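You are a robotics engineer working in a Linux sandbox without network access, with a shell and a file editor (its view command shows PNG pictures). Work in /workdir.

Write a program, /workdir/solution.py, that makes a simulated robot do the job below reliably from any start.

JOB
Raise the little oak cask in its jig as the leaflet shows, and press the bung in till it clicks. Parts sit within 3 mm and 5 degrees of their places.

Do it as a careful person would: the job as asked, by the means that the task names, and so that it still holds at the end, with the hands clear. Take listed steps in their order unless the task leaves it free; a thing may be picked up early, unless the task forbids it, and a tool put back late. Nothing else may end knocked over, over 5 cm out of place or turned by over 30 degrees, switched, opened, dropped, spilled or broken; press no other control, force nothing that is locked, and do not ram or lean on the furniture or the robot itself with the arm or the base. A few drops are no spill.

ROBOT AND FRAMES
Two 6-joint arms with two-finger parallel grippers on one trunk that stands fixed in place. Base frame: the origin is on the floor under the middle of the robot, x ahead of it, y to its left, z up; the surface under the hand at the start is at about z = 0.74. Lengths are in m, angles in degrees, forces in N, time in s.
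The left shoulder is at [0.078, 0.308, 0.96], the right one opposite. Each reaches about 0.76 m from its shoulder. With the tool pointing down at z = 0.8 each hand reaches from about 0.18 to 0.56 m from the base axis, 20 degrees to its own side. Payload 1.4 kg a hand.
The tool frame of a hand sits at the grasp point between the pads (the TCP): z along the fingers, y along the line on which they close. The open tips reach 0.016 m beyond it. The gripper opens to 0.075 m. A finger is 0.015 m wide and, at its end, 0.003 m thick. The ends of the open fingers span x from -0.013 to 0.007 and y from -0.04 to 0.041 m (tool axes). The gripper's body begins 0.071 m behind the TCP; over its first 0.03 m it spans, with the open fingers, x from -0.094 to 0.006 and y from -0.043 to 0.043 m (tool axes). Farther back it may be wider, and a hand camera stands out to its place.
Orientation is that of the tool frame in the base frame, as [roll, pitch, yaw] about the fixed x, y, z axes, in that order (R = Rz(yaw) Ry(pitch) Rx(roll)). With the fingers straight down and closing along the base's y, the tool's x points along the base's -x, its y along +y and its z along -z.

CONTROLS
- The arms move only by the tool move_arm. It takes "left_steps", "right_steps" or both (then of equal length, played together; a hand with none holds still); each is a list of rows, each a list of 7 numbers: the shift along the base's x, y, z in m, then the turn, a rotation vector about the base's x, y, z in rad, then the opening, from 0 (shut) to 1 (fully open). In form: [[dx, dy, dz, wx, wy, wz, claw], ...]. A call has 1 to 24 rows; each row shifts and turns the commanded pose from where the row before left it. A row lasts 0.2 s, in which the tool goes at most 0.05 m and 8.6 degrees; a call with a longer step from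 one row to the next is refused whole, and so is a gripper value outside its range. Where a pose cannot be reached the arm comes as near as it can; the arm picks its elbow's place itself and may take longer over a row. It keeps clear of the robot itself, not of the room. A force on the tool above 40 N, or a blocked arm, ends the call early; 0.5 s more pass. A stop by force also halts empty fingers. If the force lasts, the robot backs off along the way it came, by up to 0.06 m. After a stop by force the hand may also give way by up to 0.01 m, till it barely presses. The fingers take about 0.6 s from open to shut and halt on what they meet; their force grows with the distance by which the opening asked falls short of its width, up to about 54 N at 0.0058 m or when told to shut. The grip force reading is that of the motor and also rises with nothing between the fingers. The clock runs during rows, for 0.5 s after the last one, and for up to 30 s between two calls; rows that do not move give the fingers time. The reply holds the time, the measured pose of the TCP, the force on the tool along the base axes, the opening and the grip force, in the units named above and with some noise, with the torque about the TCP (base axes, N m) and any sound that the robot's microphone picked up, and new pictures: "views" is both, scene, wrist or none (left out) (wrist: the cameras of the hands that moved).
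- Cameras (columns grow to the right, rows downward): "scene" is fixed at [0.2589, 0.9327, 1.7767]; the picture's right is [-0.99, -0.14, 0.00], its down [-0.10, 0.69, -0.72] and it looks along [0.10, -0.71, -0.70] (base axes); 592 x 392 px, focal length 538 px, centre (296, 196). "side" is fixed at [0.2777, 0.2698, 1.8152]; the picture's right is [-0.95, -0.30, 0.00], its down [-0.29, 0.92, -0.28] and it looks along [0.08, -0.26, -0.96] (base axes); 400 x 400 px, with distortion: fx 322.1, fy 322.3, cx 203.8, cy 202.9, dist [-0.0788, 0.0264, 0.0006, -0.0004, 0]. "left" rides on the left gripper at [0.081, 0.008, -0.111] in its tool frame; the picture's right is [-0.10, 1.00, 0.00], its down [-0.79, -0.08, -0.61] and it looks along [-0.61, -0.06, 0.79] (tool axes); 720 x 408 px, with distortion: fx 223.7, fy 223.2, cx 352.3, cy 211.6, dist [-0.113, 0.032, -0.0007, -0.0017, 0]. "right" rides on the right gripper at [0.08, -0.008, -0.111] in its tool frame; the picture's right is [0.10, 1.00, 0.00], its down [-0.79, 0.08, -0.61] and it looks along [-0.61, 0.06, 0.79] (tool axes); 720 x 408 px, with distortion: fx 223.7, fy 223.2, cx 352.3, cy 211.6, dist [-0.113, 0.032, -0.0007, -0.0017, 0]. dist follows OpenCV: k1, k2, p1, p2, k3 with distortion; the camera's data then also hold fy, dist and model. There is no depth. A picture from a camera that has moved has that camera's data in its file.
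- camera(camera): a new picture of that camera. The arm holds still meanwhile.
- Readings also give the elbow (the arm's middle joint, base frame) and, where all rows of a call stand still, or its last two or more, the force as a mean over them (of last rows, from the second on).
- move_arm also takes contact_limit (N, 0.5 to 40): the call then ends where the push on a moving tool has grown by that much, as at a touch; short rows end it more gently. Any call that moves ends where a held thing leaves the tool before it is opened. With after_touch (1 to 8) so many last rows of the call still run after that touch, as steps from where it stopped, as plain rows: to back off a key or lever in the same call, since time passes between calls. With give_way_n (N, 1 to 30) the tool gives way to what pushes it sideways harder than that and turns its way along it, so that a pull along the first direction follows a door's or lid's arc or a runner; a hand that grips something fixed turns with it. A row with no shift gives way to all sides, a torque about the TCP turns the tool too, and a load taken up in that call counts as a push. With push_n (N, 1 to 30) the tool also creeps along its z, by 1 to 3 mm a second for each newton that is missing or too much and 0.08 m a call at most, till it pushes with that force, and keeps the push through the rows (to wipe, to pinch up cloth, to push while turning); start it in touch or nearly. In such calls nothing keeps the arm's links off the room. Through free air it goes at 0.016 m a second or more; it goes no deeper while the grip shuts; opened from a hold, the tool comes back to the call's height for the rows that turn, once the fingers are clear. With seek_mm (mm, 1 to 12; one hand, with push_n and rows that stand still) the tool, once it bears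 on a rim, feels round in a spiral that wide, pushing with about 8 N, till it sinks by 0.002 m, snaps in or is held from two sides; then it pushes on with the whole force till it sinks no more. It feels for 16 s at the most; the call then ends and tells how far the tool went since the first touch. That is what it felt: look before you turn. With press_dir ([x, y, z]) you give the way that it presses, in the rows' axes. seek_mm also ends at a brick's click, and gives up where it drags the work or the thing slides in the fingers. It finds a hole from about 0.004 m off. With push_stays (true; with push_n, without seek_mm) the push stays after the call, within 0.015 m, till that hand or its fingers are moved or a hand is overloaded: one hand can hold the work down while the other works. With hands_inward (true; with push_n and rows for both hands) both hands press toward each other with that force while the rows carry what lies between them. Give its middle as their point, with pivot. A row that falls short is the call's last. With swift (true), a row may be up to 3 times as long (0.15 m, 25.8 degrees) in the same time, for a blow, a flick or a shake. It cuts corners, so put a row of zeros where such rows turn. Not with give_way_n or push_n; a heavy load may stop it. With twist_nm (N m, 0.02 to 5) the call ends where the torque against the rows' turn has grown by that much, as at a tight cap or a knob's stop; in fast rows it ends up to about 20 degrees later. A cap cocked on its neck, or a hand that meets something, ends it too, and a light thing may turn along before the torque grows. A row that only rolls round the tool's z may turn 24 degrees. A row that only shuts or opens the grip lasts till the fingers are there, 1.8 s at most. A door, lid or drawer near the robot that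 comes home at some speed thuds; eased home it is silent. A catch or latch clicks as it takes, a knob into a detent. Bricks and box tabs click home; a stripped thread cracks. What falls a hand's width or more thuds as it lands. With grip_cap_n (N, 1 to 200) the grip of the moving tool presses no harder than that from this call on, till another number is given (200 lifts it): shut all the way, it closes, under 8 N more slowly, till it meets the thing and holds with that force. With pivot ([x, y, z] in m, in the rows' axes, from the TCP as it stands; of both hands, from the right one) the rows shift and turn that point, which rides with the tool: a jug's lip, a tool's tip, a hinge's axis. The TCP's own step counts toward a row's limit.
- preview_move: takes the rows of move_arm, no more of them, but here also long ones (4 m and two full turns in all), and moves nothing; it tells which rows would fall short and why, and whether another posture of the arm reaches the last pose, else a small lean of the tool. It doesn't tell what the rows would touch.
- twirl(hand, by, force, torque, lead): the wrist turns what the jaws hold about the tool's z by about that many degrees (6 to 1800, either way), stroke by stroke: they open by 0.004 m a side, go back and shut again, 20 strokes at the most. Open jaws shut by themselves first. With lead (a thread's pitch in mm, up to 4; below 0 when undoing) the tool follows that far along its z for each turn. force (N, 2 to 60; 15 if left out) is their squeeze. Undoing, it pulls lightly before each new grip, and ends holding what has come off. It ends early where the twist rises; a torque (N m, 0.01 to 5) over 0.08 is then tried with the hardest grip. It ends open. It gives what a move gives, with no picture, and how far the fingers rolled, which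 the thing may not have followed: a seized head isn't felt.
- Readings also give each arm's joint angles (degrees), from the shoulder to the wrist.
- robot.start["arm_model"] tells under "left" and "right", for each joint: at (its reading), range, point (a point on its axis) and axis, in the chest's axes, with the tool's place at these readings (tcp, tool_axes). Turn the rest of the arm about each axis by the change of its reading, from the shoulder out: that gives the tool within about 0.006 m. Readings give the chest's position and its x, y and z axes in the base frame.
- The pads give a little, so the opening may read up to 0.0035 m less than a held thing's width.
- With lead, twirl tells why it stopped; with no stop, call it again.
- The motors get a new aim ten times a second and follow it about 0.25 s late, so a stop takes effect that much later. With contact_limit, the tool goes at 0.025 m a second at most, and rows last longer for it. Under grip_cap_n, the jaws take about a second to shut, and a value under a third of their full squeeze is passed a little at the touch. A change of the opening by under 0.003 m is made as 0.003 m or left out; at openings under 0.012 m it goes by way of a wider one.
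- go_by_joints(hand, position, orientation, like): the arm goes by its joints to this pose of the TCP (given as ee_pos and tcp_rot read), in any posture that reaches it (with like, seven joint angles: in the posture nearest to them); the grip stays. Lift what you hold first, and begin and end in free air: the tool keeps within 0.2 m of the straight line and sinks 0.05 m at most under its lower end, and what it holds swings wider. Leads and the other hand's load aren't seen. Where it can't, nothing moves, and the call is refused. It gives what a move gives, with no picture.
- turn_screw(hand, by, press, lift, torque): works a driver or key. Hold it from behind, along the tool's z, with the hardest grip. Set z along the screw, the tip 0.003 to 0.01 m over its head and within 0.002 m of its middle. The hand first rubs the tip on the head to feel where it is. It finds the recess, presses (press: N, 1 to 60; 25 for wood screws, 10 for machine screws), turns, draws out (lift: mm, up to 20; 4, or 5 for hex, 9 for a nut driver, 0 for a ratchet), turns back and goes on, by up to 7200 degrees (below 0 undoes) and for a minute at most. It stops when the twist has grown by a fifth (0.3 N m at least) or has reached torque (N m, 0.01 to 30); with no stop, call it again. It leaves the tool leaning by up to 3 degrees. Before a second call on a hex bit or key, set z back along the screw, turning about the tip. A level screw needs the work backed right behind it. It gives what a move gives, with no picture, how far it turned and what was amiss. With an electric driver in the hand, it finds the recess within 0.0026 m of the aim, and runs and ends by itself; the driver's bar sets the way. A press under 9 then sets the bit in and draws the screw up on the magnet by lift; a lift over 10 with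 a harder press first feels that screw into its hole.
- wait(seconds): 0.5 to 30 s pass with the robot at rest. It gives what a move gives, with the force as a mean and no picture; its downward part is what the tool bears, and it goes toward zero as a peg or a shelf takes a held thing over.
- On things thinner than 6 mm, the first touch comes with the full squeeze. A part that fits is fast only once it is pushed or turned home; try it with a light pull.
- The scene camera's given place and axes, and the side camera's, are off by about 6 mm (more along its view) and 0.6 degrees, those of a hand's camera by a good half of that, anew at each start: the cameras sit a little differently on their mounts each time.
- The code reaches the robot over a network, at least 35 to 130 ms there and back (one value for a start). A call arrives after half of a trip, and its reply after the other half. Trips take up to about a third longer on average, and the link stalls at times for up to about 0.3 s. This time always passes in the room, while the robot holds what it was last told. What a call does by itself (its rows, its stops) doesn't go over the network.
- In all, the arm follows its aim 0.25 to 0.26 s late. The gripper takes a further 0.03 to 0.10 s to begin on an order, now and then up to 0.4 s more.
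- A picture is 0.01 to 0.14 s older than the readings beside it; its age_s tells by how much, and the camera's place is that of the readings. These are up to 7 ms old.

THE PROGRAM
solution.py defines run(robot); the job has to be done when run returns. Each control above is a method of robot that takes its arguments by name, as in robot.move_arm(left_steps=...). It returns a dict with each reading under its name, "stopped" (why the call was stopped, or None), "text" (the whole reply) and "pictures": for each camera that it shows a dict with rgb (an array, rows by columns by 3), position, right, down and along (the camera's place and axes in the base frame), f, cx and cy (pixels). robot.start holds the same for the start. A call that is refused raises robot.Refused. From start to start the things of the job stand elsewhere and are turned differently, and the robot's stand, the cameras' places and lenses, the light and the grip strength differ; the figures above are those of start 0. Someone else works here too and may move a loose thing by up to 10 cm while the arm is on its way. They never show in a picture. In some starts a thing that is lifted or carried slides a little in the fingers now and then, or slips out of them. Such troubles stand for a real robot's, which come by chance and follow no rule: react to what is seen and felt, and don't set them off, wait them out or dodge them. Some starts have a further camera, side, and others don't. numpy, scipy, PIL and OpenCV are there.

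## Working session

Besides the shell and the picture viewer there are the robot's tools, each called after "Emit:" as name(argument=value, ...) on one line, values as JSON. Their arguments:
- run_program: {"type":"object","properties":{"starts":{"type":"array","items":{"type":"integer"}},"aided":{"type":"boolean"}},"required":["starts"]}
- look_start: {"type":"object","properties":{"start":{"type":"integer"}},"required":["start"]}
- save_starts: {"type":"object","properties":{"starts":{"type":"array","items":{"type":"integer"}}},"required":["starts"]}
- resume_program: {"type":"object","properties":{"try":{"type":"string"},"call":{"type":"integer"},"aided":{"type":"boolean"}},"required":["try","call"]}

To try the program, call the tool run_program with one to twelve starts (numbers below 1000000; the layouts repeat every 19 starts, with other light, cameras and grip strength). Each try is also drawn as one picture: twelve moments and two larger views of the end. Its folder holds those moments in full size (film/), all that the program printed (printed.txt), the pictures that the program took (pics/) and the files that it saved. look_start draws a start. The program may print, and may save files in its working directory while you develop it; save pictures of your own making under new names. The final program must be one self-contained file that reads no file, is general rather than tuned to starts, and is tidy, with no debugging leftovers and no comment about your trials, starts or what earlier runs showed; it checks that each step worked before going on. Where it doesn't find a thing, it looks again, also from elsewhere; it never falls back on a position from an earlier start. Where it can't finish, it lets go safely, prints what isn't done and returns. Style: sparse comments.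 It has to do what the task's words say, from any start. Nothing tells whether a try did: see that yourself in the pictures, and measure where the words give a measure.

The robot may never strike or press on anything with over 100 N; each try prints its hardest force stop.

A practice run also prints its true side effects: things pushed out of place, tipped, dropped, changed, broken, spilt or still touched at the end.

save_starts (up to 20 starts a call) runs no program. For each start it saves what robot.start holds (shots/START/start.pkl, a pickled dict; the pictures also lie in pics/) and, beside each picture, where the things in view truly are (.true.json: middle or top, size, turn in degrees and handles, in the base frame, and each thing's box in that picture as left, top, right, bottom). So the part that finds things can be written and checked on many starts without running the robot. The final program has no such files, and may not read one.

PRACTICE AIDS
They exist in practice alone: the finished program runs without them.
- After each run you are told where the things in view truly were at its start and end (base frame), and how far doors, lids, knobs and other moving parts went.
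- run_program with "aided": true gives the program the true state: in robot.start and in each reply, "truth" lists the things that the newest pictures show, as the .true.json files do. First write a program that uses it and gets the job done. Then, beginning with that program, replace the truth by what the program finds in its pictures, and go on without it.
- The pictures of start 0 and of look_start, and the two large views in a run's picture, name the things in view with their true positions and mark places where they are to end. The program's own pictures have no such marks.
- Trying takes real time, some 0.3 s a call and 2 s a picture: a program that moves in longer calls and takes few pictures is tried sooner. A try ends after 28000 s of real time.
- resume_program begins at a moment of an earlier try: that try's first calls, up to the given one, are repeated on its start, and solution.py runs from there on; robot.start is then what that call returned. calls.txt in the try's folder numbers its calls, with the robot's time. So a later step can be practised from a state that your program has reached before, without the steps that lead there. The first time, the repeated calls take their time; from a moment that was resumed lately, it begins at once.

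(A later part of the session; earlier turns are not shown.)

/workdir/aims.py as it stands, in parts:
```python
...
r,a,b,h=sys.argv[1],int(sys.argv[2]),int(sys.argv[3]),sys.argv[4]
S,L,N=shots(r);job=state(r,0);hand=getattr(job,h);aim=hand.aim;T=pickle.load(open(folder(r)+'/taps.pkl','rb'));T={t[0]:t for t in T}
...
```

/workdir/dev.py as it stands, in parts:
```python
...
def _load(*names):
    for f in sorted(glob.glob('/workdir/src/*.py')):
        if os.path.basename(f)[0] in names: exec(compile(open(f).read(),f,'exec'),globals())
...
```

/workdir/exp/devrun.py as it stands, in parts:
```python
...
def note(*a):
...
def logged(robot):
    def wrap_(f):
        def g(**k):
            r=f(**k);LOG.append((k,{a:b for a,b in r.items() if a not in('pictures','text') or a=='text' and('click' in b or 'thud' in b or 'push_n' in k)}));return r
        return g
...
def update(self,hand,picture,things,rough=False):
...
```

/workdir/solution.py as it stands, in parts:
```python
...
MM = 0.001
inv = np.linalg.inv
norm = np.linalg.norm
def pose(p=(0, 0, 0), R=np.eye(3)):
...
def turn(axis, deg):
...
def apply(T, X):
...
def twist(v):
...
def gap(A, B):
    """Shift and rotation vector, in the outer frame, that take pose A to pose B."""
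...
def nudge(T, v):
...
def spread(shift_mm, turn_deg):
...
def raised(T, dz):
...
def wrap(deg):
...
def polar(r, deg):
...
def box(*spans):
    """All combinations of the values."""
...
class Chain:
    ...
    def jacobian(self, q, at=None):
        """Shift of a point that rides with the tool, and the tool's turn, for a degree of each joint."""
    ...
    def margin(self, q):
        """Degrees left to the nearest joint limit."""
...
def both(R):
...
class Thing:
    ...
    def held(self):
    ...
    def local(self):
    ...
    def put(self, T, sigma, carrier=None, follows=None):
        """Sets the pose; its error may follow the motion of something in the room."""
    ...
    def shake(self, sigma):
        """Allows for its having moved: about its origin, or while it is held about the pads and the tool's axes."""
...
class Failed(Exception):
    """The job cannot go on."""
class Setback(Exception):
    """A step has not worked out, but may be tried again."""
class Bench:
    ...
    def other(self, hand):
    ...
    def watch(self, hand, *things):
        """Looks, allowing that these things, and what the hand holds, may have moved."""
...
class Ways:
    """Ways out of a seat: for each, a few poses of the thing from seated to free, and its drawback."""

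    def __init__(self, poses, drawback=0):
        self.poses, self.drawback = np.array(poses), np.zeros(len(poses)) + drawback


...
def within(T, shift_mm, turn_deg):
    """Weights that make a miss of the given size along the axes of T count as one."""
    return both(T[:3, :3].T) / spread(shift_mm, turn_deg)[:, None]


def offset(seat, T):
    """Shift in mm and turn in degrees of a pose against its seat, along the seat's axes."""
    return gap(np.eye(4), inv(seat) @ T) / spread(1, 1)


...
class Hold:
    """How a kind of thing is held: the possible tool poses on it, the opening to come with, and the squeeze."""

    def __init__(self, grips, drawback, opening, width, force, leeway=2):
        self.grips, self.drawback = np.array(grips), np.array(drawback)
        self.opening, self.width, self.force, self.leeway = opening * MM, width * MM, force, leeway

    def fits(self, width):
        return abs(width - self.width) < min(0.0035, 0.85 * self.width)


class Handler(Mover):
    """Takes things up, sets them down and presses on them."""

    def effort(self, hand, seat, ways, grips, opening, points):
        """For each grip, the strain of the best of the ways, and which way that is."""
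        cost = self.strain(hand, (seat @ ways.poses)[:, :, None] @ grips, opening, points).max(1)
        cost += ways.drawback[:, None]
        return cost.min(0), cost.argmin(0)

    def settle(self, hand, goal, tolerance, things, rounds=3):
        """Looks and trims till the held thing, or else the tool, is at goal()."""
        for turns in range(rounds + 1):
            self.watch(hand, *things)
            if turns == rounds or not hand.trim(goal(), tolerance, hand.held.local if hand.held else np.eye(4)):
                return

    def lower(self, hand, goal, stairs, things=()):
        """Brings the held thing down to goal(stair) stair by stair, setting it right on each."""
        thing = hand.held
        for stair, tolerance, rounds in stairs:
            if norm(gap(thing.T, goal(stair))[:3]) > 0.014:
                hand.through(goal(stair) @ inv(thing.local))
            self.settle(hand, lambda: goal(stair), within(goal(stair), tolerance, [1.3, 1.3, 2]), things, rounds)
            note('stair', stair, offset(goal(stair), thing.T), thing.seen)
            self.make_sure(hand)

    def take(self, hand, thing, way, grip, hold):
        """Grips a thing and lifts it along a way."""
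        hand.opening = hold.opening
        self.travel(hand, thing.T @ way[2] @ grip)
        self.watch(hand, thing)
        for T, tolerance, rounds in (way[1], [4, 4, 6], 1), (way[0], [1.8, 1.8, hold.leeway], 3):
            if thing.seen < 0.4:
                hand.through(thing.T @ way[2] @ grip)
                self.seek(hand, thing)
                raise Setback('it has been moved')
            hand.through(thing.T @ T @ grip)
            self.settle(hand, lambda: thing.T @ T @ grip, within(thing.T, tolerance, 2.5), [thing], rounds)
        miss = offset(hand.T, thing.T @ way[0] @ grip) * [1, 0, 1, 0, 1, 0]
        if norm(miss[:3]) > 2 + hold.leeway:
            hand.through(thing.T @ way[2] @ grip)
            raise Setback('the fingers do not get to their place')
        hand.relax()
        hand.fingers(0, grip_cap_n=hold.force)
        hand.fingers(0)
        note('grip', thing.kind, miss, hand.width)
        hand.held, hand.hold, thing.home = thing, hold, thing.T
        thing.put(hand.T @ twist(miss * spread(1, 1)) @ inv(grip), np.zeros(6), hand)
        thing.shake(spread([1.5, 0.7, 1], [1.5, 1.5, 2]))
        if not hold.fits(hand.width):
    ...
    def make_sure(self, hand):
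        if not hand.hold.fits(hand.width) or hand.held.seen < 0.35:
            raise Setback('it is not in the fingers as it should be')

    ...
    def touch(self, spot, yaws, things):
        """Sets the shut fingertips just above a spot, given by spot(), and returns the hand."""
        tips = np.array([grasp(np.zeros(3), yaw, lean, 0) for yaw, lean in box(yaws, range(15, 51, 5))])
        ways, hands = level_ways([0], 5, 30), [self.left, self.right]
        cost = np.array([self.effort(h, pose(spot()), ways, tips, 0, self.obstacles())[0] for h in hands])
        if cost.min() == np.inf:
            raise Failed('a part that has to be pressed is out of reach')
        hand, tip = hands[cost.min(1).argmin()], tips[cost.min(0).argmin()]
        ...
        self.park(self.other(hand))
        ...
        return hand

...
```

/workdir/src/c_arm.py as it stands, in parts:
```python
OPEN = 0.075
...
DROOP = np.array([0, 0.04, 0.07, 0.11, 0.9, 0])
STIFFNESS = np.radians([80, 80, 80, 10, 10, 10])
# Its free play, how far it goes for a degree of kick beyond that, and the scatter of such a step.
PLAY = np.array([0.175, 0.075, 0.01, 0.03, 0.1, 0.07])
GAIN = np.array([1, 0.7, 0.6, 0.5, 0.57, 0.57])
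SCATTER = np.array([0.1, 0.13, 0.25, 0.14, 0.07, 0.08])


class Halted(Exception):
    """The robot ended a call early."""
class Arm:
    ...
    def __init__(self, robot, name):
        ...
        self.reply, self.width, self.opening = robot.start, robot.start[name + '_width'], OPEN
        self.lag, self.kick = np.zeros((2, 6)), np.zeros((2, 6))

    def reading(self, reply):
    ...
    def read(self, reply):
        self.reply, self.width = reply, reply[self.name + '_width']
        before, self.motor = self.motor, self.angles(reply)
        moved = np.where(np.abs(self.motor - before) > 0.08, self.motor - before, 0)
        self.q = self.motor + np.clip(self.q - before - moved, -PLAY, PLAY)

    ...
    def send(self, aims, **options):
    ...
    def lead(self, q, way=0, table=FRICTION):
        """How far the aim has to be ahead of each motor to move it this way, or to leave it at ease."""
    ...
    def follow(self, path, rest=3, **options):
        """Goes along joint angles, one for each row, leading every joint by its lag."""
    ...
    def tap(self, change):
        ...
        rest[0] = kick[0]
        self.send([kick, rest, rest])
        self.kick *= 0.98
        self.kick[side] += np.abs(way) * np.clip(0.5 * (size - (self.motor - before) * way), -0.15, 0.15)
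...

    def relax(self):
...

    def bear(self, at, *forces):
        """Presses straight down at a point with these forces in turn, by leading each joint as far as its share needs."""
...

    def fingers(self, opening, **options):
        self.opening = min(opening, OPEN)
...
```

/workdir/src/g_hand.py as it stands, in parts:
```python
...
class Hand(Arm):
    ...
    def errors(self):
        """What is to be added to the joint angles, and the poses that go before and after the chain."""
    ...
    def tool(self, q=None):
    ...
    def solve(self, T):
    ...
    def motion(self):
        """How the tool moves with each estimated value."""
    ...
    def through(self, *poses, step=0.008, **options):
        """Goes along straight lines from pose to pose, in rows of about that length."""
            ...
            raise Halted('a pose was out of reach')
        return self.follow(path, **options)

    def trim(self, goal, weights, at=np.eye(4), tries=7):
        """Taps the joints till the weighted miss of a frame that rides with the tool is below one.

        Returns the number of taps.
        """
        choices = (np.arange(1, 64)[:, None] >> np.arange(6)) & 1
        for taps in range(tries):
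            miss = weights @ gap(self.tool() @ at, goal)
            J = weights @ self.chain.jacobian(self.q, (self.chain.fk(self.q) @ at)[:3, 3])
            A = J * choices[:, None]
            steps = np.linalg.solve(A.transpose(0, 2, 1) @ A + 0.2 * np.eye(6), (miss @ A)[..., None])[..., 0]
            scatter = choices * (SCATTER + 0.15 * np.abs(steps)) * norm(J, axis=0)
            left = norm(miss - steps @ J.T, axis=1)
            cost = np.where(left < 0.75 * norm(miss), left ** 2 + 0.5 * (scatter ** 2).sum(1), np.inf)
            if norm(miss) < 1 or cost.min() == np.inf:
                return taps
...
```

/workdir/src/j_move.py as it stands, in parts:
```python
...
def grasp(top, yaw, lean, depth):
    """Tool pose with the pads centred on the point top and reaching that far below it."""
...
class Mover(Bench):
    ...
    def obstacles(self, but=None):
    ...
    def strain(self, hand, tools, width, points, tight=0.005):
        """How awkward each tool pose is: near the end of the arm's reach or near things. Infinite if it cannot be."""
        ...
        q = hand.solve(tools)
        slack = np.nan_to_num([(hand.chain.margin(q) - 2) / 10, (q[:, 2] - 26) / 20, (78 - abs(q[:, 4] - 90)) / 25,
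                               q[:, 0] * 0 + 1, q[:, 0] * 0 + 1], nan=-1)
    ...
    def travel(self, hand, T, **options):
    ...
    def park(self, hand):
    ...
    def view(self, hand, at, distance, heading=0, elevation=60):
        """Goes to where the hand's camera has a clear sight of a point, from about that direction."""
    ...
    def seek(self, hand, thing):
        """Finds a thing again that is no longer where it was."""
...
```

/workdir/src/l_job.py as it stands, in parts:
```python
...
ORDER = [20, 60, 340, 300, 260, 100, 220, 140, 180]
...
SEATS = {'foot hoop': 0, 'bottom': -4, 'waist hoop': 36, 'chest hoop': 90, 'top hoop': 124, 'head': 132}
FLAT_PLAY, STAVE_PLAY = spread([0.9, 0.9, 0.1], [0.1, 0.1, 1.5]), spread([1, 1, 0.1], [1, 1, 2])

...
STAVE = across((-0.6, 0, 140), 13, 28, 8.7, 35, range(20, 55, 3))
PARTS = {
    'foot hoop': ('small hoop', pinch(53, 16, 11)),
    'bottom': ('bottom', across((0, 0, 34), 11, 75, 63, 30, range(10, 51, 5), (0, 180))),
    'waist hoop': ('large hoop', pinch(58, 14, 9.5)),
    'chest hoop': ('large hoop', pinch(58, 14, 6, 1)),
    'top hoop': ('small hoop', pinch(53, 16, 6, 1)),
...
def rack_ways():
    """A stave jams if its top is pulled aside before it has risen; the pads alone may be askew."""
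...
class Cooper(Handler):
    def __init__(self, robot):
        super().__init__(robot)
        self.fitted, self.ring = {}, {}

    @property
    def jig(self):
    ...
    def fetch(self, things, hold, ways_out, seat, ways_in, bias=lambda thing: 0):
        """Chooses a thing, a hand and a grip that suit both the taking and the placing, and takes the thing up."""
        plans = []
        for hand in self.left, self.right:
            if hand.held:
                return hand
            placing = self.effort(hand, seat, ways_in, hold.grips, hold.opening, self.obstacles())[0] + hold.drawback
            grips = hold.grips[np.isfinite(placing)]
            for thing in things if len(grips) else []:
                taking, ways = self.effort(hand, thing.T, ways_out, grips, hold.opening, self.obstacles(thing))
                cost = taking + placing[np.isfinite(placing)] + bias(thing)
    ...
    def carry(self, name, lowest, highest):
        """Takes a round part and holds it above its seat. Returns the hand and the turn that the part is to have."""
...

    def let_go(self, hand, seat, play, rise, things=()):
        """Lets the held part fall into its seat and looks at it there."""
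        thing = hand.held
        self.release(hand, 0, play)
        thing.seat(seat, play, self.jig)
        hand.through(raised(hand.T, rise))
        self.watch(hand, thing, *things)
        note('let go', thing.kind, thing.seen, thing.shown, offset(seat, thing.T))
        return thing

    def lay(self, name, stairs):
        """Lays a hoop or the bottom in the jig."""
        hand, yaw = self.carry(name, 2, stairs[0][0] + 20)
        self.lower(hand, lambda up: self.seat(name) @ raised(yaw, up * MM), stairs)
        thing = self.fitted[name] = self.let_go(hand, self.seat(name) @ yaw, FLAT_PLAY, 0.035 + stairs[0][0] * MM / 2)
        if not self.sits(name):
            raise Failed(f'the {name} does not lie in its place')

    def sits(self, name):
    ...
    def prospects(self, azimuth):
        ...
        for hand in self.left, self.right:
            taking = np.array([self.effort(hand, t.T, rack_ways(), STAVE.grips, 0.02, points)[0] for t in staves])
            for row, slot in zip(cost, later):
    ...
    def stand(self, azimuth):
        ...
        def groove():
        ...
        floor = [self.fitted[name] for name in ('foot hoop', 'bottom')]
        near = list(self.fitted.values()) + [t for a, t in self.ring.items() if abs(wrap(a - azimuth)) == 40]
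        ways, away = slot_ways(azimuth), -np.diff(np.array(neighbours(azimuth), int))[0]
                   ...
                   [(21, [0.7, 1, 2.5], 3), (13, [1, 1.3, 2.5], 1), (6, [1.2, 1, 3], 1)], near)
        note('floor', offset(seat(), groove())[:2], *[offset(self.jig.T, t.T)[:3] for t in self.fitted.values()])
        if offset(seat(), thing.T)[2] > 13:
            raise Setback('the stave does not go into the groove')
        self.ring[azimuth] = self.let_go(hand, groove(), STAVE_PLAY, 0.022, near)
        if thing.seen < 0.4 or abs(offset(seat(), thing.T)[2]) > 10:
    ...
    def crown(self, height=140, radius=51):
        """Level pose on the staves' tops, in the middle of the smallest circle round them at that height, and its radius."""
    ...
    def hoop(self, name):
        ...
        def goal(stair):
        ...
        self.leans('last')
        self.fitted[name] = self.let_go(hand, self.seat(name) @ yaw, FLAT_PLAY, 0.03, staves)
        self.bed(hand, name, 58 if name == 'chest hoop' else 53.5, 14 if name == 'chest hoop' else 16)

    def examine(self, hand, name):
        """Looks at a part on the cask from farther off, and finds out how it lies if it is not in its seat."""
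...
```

```bash
cd /workdir && cp -r src src_old3
python3 - <<'E'
import re
def sub(f,a,b):
    s=open('src/'+f).read();assert s.count(a)==1,(f,a,s.count(a));open('src/'+f,'w').write(s.replace(a,b))
sub('c_arm.py','''SCATTER = np.array([0.1, 0.13, 0.25, 0.14, 0.07, 0.08])
''','''SCATTER = np.array([0.1, 0.13, 0.25, 0.14, 0.07, 0.08])
# Bending the elbow while the tool stays nearly where it is; a small error in the aim goes a long way here.
FOLD = np.array([0, -0.5, 1, -0.5, 0, 0])
''')
sub('c_arm.py','''        self.lag, self.kick = np.zeros((2, 6)), np.zeros((2, 6))
''','''        self.lag, self.kick, self.fold = np.zeros((2, 6)), np.zeros((2, 6)), 0
        self.heard, self.lost = '', False
''')
sub('c_arm.py','''        before, self.motor = self.motor, self.angles(reply)
''','''        self.heard += reply.get('heard') or ''
        self.lost |= 'left the tool' in (reply['stopped'] or '')
        before, self.motor = self.motor, self.angles(reply)
''')
sub('c_arm.py','''        self.send([kick, rest, rest])
''','''        self.send(np.array([kick, rest, rest]) + self.fold * FOLD)
        jump = (self.motor - goal)[2]
        self.fold = np.clip(0.6 * self.fold - 0.8 * jump * (abs(jump) > 0.6 + size[2]), -2.5, 2.5)
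''')
s=open('src/c_arm.py').read();a=s.index('    def bear(');b=s.index('    def fingers(');open('src/c_arm.py','w').write(s[:a]+s[b:])
sub('c_arm.py','''STIFFNESS = np.radians([80, 80, 80, 10, 10, 10])
''','')
sub('g_hand.py','''SLOP = ''','''STIFFNESS, LONGEST_LEAD = np.radians([80, 80, 80, 10, 10, 10]), 10.5
SLOP = ''')
sub('g_hand.py','''        return self.follow(path, **options)

''','''        self.follow(path, **options)

    def rise(self, height):
        """Goes straight up, tipping the tool away from the shoulder as far as the arm's reach calls for."""
        side = np.cross(self.T[:3, 3] - self.chain.point[0], (0, 0, 1))
        tools = nudge(raised(self.T, height), np.outer(np.radians(range(0, 25, 2)), np.r_[0, 0, 0, side / norm(side)]))
        q = self.solve(tools)
        self.through(tools[np.argmax((self.chain.margin(q) > 1) & (q[:, 2] > 28))])

    def bear(self, at, *forces):
        """Presses straight down at a point with these forces in turn, by leading each joint as far as its share needs."""
        angles, before, _ = self.errors()
        lever = np.degrees(-self.chain.jacobian(self.q + angles, apply(inv(before), at))[2])
        leads = self.lead(self.motor, np.clip(lever / 0.05, -1, 1)) + np.outer(forces, lever / STIFFNESS)
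        self.send(self.motor + np.clip(leads, -LONGEST_LEAD, LONGEST_LEAD))

''')
sub('g_hand.py','''            miss = weights @ gap(self.tool() @ at, goal)
''','''            miss = gap(self.T @ at, goal)
            if norm(miss[:3]) > 0.014 or norm(miss[3:]) > np.radians(4):
                self.through(goal @ inv(at))
                return taps + 1
            miss = weights @ miss
''')
sub('j_move.py','(q[:, 2] - 26) / 20','(q[:, 2] - 26) / 28')
E
cat > src/k_grip.py <<'E'
class Ways:
    """Ways out of a seat: for each, a few poses of the thing from seated to free, and its drawback."""

    def __init__(self, poses, drawback=0):
        self.poses, self.drawback = np.array(poses), np.zeros(len(poses)) + drawback


def level_ways(yaws, *heights):
    return Ways([[pose((0, 0, h * MM), turn('z', yaw)) for h in heights] for yaw in yaws])


def within(T, shift_mm, turn_deg):
    """Weights that make a miss of the given size along the axes of T count as one."""
    return both(T[:3, :3].T) / spread(shift_mm, turn_deg)[:, None]


def offset(seat, T):
    """Shift in mm and turn in degrees of a pose against its seat, along the seat's axes."""
    return gap(np.eye(4), inv(seat) @ T) / spread(1, 1)


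def slant(seat, T):
    return np.degrees(np.arccos(min(seat[:3, 2] @ T[:3, 2], 1)))


def footing(thing):
    """The pose that a thing has in the fingers; they draw a stave upright that leans in its rack."""
    T = thing.T
    lean = offset(pose(R=turn('z', np.degrees(np.arctan2(T[1, 0], T[0, 0])))), T)[4]
    return T @ pose(R=turn('y', -lean)) if thing.kind == 'stave' and 2 < abs(lean) < 15 else T


class Hold:
    """How a kind of thing is held: the possible tool poses on it, the opening to come with, and the squeeze."""

    def __init__(self, grips, drawback, opening, width, force, leeway=2):
        self.grips, self.drawback = np.array(grips), np.array(drawback)
        self.opening, self.width, self.force, self.leeway = opening * MM, width * MM, force, leeway


class Handler(Mover):
    """Takes things up, sets them down and presses on them."""

    def effort(self, hand, seat, ways, grips, opening, points):
        """For each grip, the strain of the best of the ways, and which way that is."""
        cost = self.strain(hand, (seat @ ways.poses)[:, :, None] @ grips, opening, points).max(1)
        cost += ways.drawback[:, None]
        return cost.min(0), cost.argmin(0)

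    def settle(self, hand, goal, tolerance, things, rounds=3):
        """Looks and trims till the held thing, or else the tool, is at goal()."""
        for turns in range(rounds + 1):
            self.watch(hand, *things)
            if turns == rounds or not hand.trim(goal(), tolerance, hand.held.local if hand.held else np.eye(4)):
                return

    def lower(self, hand, goal, stairs, things=()):
        """Brings the held thing down to goal(stair) stair by stair, setting it right on each."""
        thing = hand.held
        for stair, tolerance, rounds in stairs:
            if norm(gap(thing.T, goal(stair))[:3]) > 0.014:
                hand.through(goal(stair) @ inv(thing.local))
            self.settle(hand, lambda: goal(stair), within(goal(stair), tolerance, [1.3, 1.3, 2]), things, rounds)
            note('stair', stair, offset(goal(stair), thing.T), thing.seen)
            self.make_sure(hand)

    def take(self, hand, thing, way, grip, hold):
        """Grips a thing and lifts it along a way."""
        hand.opening = min(hold.opening + 2 * norm(((footing(thing) - thing.T) @ grip)[:3, 3]), OPEN)
        self.travel(hand, footing(thing) @ way[2] @ grip)
        self.watch(hand, thing)
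        for T, tolerance, rounds in (way[1], [4, 4, 6], 1), (way[0], [1.8, 1.8, hold.leeway], 3):
            if thing.seen < 0.4:
                hand.through(footing(thing) @ way[2] @ grip)
                self.seek(hand, thing)
                raise Setback('it has been moved')
            hand.through(footing(thing) @ T @ grip)
            self.settle(hand, lambda: footing(thing) @ T @ grip, within(thing.T, tolerance, 2.5), [thing], rounds)
        home = thing.home = footing(thing)
        miss = offset(hand.T, home @ way[0] @ grip) * [1, 0, 1, 0, 1, 0]
        if norm(miss[:3]) > 2 + hold.leeway:
            hand.through(home @ way[2] @ grip)
            raise Setback('the fingers do not get to their place')
        hand.relax()
        hand.fingers(0, grip_cap_n=hold.force)
        hand.fingers(0)
        note('grip', thing.kind, miss, hand.width)
        hand.held, hand.hold, hand.lost = thing, hold, False
        thing.put(hand.T @ twist(miss * spread(1, 1)) @ inv(grip), np.zeros(6), hand)
        thing.shake(spread([1.5, 0.7, 1], [1.5, 1.5, 2]))
        self.make_sure(hand)
        hand.through(home @ way[1] @ inv(thing.local))
        self.check(hand)
        if offset(home @ way[1], thing.T)[2] < -12 or offset(thing.T, hand.T)[2] - grip[2, 3] / MM > 1.5 + hold.leeway:
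            hand.through(home @ way[0] @ inv(thing.local))
            self.release(hand, spread(2, 2))
            hand.through(home @ way[2] @ grip)
            raise Setback('it is jammed, or barely in the fingers')
        hand.through(home @ way[2] @ inv(thing.local))

    def check(self, hand):
        thing = hand.held
        thing.shake(spread(0.5, 1))
        self.watch(hand)
        note('held', thing.kind, thing.seen, thing.shown, hand.width, gap(np.eye(4), inv(thing.local)) / spread(1, 1))
        self.make_sure(hand)

    def holds(self, hand):
        return not hand.lost and abs(hand.width - hand.hold.width) < 0.0035 and hand.held.seen > 0.35

    def make_sure(self, hand):
        if not self.holds(hand):
            raise Setback('it is not in the fingers as it should be')

    def release(self, hand, sigma):
        thing = hand.held
        hand.relax()
        hand.fingers(hand.hold.opening)
        hand.held = None
        thing.put(thing.T, sigma, follows=thing.motion())

    def touch(self, spot, yaws, things):
        """Sets the shut fingertips just above a spot, given by spot(), and returns the hand."""
        tips = np.array([grasp(np.zeros(3), yaw, lean, 0) for yaw, lean in box(yaws, range(15, 51, 5))])
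        ways, hands = level_ways([0], 5, 30), [self.left, self.right]
        cost = np.array([self.effort(h, pose(spot()), ways, tips, 0, self.obstacles())[0] for h in hands])
        if cost.min() == np.inf:
            raise Failed('a part that has to be pressed is out of reach')
        hand, tip = hands[cost.min(1).argmin()], tips[cost.min(0).argmin()]
        note('touch', hand.name, cost.min(), np.degrees(np.arccos(-tip[2, 2])))
        self.park(self.other(hand))
        hand.fingers(0, grip_cap_n=54)
        self.travel(hand, raised(pose(spot()), 0.025) @ tip)
        self.watch(hand, *things)
        hand.through(raised(pose(spot()), 0.006) @ tip)
        self.settle(hand, lambda: raised(pose(spot()), 0.003) @ tip, within(np.eye(4), [1, 1, 2.5], 4), things, 2)
        return hand

    def recover(self):
        """After a setback, lifts what a hand still holds, and finds again what it has lost."""
        for hand in self.left, self.right:
            thing = hand.held
            if thing and self.holds(hand):
                hand.rise(0.03)
            elif thing:
                self.release(hand, spread(5, 5))
                note('dropped', thing.kind, thing.T[:3, 3] * 1000, thing.home[:3, 3] * 1000)
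                thing.put(thing.home, spread([3, 3, 0.2], [2, 3, 4]))
                hand.rise(0.04)
                self.seek(hand, thing)
E
python3 - <<'E'
def sub(f,a,b):
    s=open('/workdir/src/'+f).read();assert s.count(a)==1,(f,a,s.count(a));open('/workdir/src/'+f,'w').write(s.replace(a,b))
f='l_job.py'
sub(f,'''        plans = []
        for hand in self.left, self.right:
            if hand.held:
                return hand
''','''        plans = []
        for hand in self.left, self.right:
            if hand.held:
                return hand
        for hand in self.left, self.right:
''')
sub(f,'self.effort(hand, thing.T, ways_out','self.effort(hand, footing(thing), ways_out')
sub(f,'self.effort(hand, t.T, rack_ways()','self.effort(hand, footing(t), rack_ways()')
sub(f,'''    def let_go(self, hand, seat, play, rise, things=()):
        """Lets the held part fall into its seat and looks at it there."""
        thing = hand.held
        self.release(hand, 0, play)
        thing.seat(seat, play, self.jig)
        hand.through(raised(hand.T, rise))
        self.watch(hand, thing, *things)
        note('let go', thing.kind, thing.seen, thing.shown, offset(seat, thing.T))
        return thing
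''','''    def let_go(self, hand, name, seat, play, rise, things=()):
        """Lets the held part fall into its seat and looks at it there."""
        thing = hand.held
        self.release(hand, play)
        thing.seat(seat, play, self.jig)
        self.fitted[name] = thing
        hand.rise(rise)
        self.watch(hand, thing, *things)
        note('let go', thing.kind, thing.seen, thing.shown, offset(seat, thing.T))
''')
sub(f,'''        thing = self.fitted[name] = self.let_go(hand, self.seat(name) @ yaw, FLAT_PLAY, 0.035 + stairs[0][0] * MM / 2)
        if not self.sits(name):
            raise Failed(f'the {name} does not lie in its place')
''','''        self.let_go(hand, name, self.seat(name) @ yaw, FLAT_PLAY, 0.035 + stairs[0][0] * MM / 2)
''')
sub(f,'''        self.fitted, self.ring = {}, {}
''','''        self.fitted = {}

    @property
    def ring(self):
        return {azimuth: self.fitted[azimuth] for azimuth in ORDER if azimuth in self.fitted}
''')
sub(f,'''near = list(self.fitted.values()) + [t for a, t in self.ring.items() if abs(wrap(a - azimuth)) == 40]''',
'''near = [t for name, t in self.fitted.items() if name in PARTS or abs(wrap(name - azimuth)) == 40]''')
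sub(f,'''for t in self.fitted.values()])
        if offset(seat(), thing.T)[2] > 13:''','''for t in floor])
        miss = offset(seat(), thing.T)
        if miss[2] > 13 or norm(miss[:2]) > 5:''')
sub(f,'self.ring[azimuth] = self.let_go(hand, groove(),','self.let_go(hand, azimuth, groove(),')
sub(f,'''        self.fitted[name] = self.let_go(hand, self.seat(name) @ yaw, FLAT_PLAY, 0.03, staves)
        self.bed(hand, name, 58 if name == 'chest hoop' else 53.5, 14 if name == 'chest hoop' else 16)
''','''        self.let_go(hand, name, self.seat(name) @ yaw, FLAT_PLAY, 0.03, staves)
''')
s=open('/workdir/src/'+f).read();s=s[:s.index('    def examine(')]+'''    def examine(self, name):
        """Looks at a fitted part from farther off, and finds out how it lies if it is not in its seat."""
        thing, seat = self.fitted[name], self.seat(name)
        hand = min(self.left, self.right, key=lambda h: norm((h.T - seat)[:3, 3]))
        self.view(hand, seat[:3, 3] + (0, 0, 0.02), 0.17, 90 * (seat[1, 3] - hand.chain.point[0, 1]), 45)
        picture = self.watch(hand, thing, *self.ring.values())
        if thing.seen < 0.65:
            room = RIMS[name][2] / 2
            thing.put(seat @ pose((0, 0, room * MM), thing.local[:3, :3]), spread([1.5, 1.5, 0.7 * room], [4, 4, 0]), self.jig)
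            self.update(hand, picture, [thing], rough=True)
        note('examined', name, thing.seen, thing.shown, offset(seat, thing.T)[:3], slant(seat, thing.T))

    def bed(self, name):
        """Makes sure that a part sits. One that hangs askew is pressed at its highest point, stroking outwards."""
        def spot():
            return thing.T[:3, 3] + thing.T[:3, 2] * height * MM + out * radius * MM

        thing, (radius, height, _) = self.fitted[name], RIMS[name]
        if thing.seen > 0.75 and self.sits(name):
            return
        for _ in range(4):
            self.examine(name)
            if self.sits(name):
                thing.seat(thing.T, FLAT_PLAY, self.jig)
                return
            out = np.array([0, 0, 1]) - thing.T[:3, 2] * thing.T[2, 2]
            out /= norm(out)
            bearing = np.degrees(np.arctan2(out[1], out[0]))
            hand = self.touch(spot, bearing + np.array([-120, -90, -60, 60, 90, 120]), [thing])
            hand.through(raised(hand.T, -0.01), pose(polar(0.004 * ('hoop' in name), bearing)) @ raised(hand.T, -0.018))
            hand.rise(0.045)
        raise Failed(f'the {name} does not sit in its place')

    def close(self, name):
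        """Lays the head in the cask's mouth."""
        hand, yaw = self.carry(name, 2, 32)
        self.lower(hand, lambda up: self.crown()[0] @ raised(yaw, (up - 8) * MM),
                   [(13, [1, 1, 2.5], 2), (4, [1, 1, 2], 1)], [*self.ring.values(), self.fitted['top hoop']])
        self.let_go(hand, name, self.crown()[0] @ raised(yaw, -0.008), FLAT_PLAY, 0.03)

    def press(self, hand, at, most):
        """Presses harder and harder till the bung snaps in, and eases off."""
        for force in np.arange(5, most + 1, 2.5):
            hand.bear(at, force - 1, force, force)
            note('press', force, hand.reply[hand.name + '_ft_force'], hand.T[:3, 3] * 1000, hand.motor, hand.width, hand.heard)
            if self.snapped():
                break
        hand.bear(at, force / 2, 0)

    def snapped(self):
        return any(sound in self.left.heard + self.right.heard for sound in ('snap', 'click'))

    def stop(self, name):
        """Sets the bung in its hole."""
        head = self.fitted['head']
        hand, yaw = self.carry(name, 6, 40)
        self.lower(hand, lambda up: self.seat(name) @ raised(yaw, up * MM),
                   [(20, [1, 1, 2.5], 2), (10, [0.8, 0.8, 2], 2)], [head])
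        if VARIANT == 0:
            self.press(hand, apply(hand.held.T, (0, 0, 0.022)), 25)
            self.watch(hand, head)
            note('pressed', offset(self.seat(name), hand.held.T))
        self.let_go(hand, name, raised(self.seat(name), 0.006 * (not self.snapped())) @ yaw, spread([1, 1, 3], [3, 3, 0]), 0.03, [head])

    def drive(self, name):
        """Presses the bung in till it clicks."""
        bung, head = self.fitted[name], self.fitted['head']
        if not self.snapped():
            hand = self.touch(lambda: apply(bung.T, (0, 0, 0.0276)), range(-90, 91, 15), [bung, head])
            note('bung', offset(self.seat(name), bung.T))
            hand.through(raised(hand.T, -0.006))
            self.press(hand, apply(hand.T, (0, 0, 0.016)), 25)
            hand.rise(0.035)
            self.watch(hand, bung, head)
        self.examine(name)
        if not self.snapped():
            raise Setback('the bung has not clicked')

    def attempt(self, step, name):
        for tries in range(5):
            try:
                if tries:
                    self.recover()
                if name not in self.fitted or step in (self.bed, self.drive):
                    step(name)
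                return
            except (Halted, Setback) as trouble:
                note('setback', str(trouble))
        raise Failed('too many setbacks')

    def steps(self):
        yield self.survey, ()
        for name in STAIRS:
            yield self.attempt, (self.lay, name)
            yield self.attempt, (self.bed, name)
        for azimuth in ORDER:
            yield self.attempt, (self.stand, azimuth)
        for step, name in (self.hoop, 'chest hoop'), (self.hoop, 'top hoop'), (self.close, 'head'):
            yield self.attempt, (step, name)
            yield self.attempt, (self.bed, name)
        yield self.attempt, (self.stop, 'bung')
        yield self.attempt, (self.drive, 'bung')
        yield self.park, (self.right,)
        yield self.park, (self.left,)
'''
open('/workdir/src/'+f,'w').write(s)
sub(f,'''    def lay(self, name, stairs):
        """Lays a hoop or the bottom in the jig."""
''','''    def lay(self, name):
        """Lays a hoop or the bottom in the jig."""
        stairs = STAIRS[name] + [(3, [0.6, 0.6, 2.5], 2)]
''')
sub(f,'''FLAT_PLAY, STAVE''','''# Radius and height of the rim on which a part may be pressed, and how far above its seat it may hang.
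RIMS = {'foot hoop': (53, 16, 12), 'bottom': (0, 34, 6), 'waist hoop': (58, 14, 10), 'chest hoop': (58, 14, 50),
        'top hoop': (53.5, 16, 16), 'head': (16, 29, 8), 'bung': (0, 28, 8)}
STAIRS = {'foot hoop': [(48, [2, 2, 5], 1), (17, [1, 1, 3], 2)], 'bottom': [(14, [1.5, 1.5, 3], 1)],
          'waist hoop': [(15, [1, 1, 3], 2)]}
VARIANT = 0
FLAT_PLAY, STAVE''')
E
cat > exp/bung.py <<'E'
SEATS['head']=0;STAIRS['head']=[(48,[2,2,5],1),(17,[1,1,3],2)]
def steps(self):
    global VARIANT
    VARIANT=int(round(self.left.robot.start['left_ee_pos'][0]*1e4))%2;note('VARIANT',VARIANT)
    yield self.survey,()
    yield self.attempt,(self.lay,'head')
    yield self.attempt,(self.stop,'bung')
    yield self.attempt,(self.drive,'bung')
    yield self.park,(self.right,)
Cooper.steps=steps
E
sed -i "s/or a=='text' and('click' in b or 'thud' in b or 'push_n' in k)//" exp/devrun.py
cat mk.py; python3 mk.py abcdefghijklmnopq exp/devrun.py exp/bung.py; python3 -m pyflakes solution.py 2>&1 | head; cat t7.py | head -30
```

```text
import sys,glob
# mk.py letters extra files...
fs=[f for f in sorted(glob.glob('src/*.py')) if f[4] in sys.argv[1]]+sys.argv[2:]
open('solution.py','w').write('\n\n'.join(open(f).read() for f in fs))
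python3.13: No module named pyflakes
from world import *
np.set_printoptions(precision=1)
class Stop(Exception): pass
class Dry(Cooper):
    def park(s,h): pass
    def take(s,hand,thing,way,grip,hold):
        s.plan=(hand,thing,way,grip);hand.held,hand.hold=thing,hold;s.qs=hand.solve(thing.T@way@grip);thing.put(hand.T@inv(grip),np.zeros(6),hand)
    def bring(s,hand,seat,ways):
        thing=hand.held;c,k=s.effort(hand,seat(),ways,inv(thing.local)[None],hand.hold.opening,s.obstacles());w=ways.poses[k[0]]
        print('      ->',c,[offset(np.eye(4),T)[3:].round(0).tolist() for T in w[::2]],'J3',hand.solve(seat()@w@inv(thing.local))[:,2].round(0),'pick J3',s.qs[:,2].round(0),'J4',s.qs[:,3].round(0))
        hand.held=None;thing.seat(seat(),np.zeros(6),s.jig);raise Stop
def note(*a): print(*['%.2f'%v if isinstance(v,float) else v for v in a],end=' ')
import dev;dev.note=note
for dx,j4,j6 in eval(sys.argv[1]):
    print('=====',dx);b=make(int(sys.argv[2]),Dry,dx=dx,j4=j4,j6=j6)
    for f,a in list(b.steps())[1:-1]:
        f,a=a[0],a[1:];print(a[:1],end=' ')
        try: f(*a)
        except Stop: pass
        except Failed: print('FAILED');continue
        if f==b.stand: b.ring[a[0]]=b.plan[1]
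        else: b.fitted[a[0] if a else 'head' if f==b.close else 'bung']=b.plan[1]
    tips=np.array([grasp(np.zeros(3),y,l,0) for y,l in box(range(-90,91,15),range(15,51,5))])
    print('press',[b.effort(h,pose(apply(b.seat('bung'),(0,0,.033))),level_ways([0],5,30),tips,0,b.obstacles())[0].min() for h in (b.left,b.right)])
```

```bash
cd /workdir && ls && wc -l src/*.py && cat exp/bung.py exp/devrun.py go.sh mk.py
```

```text
aim.py
aims.py
ba.py
ba0.py
ba1.pkl
ba1.py
ba2.pkl
ba2.py
bah.pkl
bah.py
base.py
c1.txt
c2.txt
cal2.py
cal_1.pkl
cal_12.pkl
cal_14.pkl
cal_2.pkl
cal_3.pkl
cal_9.pkl
calib.py
calib0.py
colour.pkl
d2.py
d3.py
d4.py
d5.py
d6.py
d7.pkl
d7.py
d8.py
dev.py
dyn.pkl
dyn.py
exp
fake.py
fit.py
fit1.py
fit2.py
geo.py
go.sh
lib.py
mk.py
mon.sh
mon.txt
mont.py
pics
plot.py
poses.pkl
press.py
rect.py
runs
see.py
shots
shots.py
showv.py
slips.py
solution.py
src
src_old1
src_old2
src_old3
start0
t1.py
t10.py
t11.py
t2.py
t3.py
t4.py
t5.py
t6.py
t7.py
t8.py
t9.py
tapstat.py
v
vis.py
world.py
z2.py
zoom.py
zv.py
   66 src/a_math.py
   66 src/b_chain.py
  123 src/c_arm.py
  235 src/d_mesh.py
   73 src/e_kit.py
  190 src/f_track.py
  110 src/g_hand.py
   52 src/h_room.py
  132 src/i_bench.py
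  136 src/j_move.py
  150 src/k_grip.py
  355 src/l_job.py
 1688 total
SEATS['head']=0;STAIRS['head']=[(48,[2,2,5],1),(17,[1,1,3],2)]
def steps(self):
    global VARIANT
    VARIANT=int(round(self.left.robot.start['left_ee_pos'][0]*1e4))%2;note('VARIANT',VARIANT)
    yield self.survey,()
    yield self.attempt,(self.lay,'head')
    yield self.attempt,(self.stop,'bung')
    yield self.attempt,(self.drive,'bung')
    yield self.park,(self.right,)
Cooper.steps=steps
import pickle,time,sys,types,traceback,os
np.set_printoptions(precision=1,suppress=True,linewidth=250)
LOG=[];NOTE=[];SHOTS=[];BASE=[0]
RESUME=None;UNTIL=99
def note(*a):
    NOTE.append((BASE[0]+len(LOG),)+a);open('notes.txt','a').write(' '.join([str(BASE[0]+len(LOG))]+['%.4g'%v if isinstance(v,float) else str(v) for v in a])+'\n')
def logged(robot):
    def wrap_(f):
        def g(**k):
            r=f(**k);LOG.append((k,{a:b for a,b in r.items() if a not in('pictures','text') }));return r
        return g
    robot.move_arm=wrap_(robot.move_arm)
_update=Bench.update
def update(self,hand,picture,things,rough=False):
    _update(self,hand,picture,things,rough)
    SHOTS.append((BASE[0]+len(LOG),hand.name,hand.camera(),hand.tool(),hand.width,[(t.kind,t.T,t.seen,t.shown,t.held) for t in self.things+[t for t in things if t not in self.things]]))
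Bench.update=update
_tap=Arm.tap;TAPS=[]
def tap(self,change):
    q,m=self.q,self.motor;_tap(self,change);TAPS.append((BASE[0]+len(LOG),self.name,q,change,self.q-q,self.motor-m))
Arm.tap=tap
_regain=Bench.regain
def regain(self,hand,picture,thing,sigma):
    _regain(self,hand,picture,thing,sigma)
    SHOTS.append((BASE[0]+len(LOG),hand.name,hand.camera(),hand.tool(),hand.width,[(t.kind,t.T,t.seen,t.shown,t.held) for t in self.things]))
Bench.regain=regain
class Un(pickle.Unpickler):
    def find_class(s,m,n): return globals()[n] if n in globals() and m.split('.')[0] not in('numpy','builtins','scipy') else super().find_class(m,n)
    def persistent_load(s,k): return s.robot if k=='robot' else s.robot.start if k=='reply' else MESH[k]
def save(job,robot,name):
    if not hasattr(sys.modules.get(__name__),'Cooper'): sys.modules[__name__]=types.SimpleNamespace(**globals())
    class P(pickle.Pickler):
        def persistent_id(s,o):
            if o is robot: return 'robot'
            if o is job.left.reply or o is job.right.reply: return 'reply'
            if isinstance(o,Mesh): return next((k for k,m in MESH.items() if m is o),None)
    P(open(name,'wb')).dump((BASE[0]+len(LOG),job))
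def run(robot):
    logged(robot);first=0
    if RESUME:
        u=Un(open(f'/workdir/runs/{RESUME[0]}/state{RESUME[1]}.pkl','rb'));u.robot=robot;BASE[0],job=u.load();first=RESUME[1]
    else: job=Cooper(robot)
    try:
        for k,(f,a) in enumerate(job.steps()):
            if first<=k<UNTIL:
                save(job,robot,f'state{k}.pkl');note('STEP',k,a[1:2],round(time.process_time()));f(*a)
            elif k==UNTIL: save(job,robot,f'state{k}.pkl');note('STEP',k)
    except Exception as e:
        save(job,robot,'state99.pkl');note('FAIL',repr(e),[(f.name,f.lineno) for f in traceback.extract_tb(e.__traceback__)][1:]);print(k,repr(e))
    finally: pickle.dump((SHOTS,LOG,NOTE),open('log.pkl','wb'));pickle.dump(TAPS,open('taps.pkl','wb'))
#!/bin/bash
# go.sh [UNTIL] [run step]
python3 mk.py abcdefghijklmnopq exp/devrun.py
[ -n "$1" ] && sed -i "s/UNTIL=99/UNTIL=$1/" solution.py
[ -n "$2" ] && sed -i "s/RESUME=None/RESUME=('$2',$3)/" solution.py && grep "STEP $3\b" runs/$2/notes.txt
python3 -c "import ast;ast.parse(open('solution.py').read())"
import sys,glob
# mk.py letters extra files...
fs=[f for f in sorted(glob.glob('src/*.py')) if f[4] in sys.argv[1]]+sys.argv[2:]
open('solution.py','w').write('\n\n'.join(open(f).read() for f in fs))
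```

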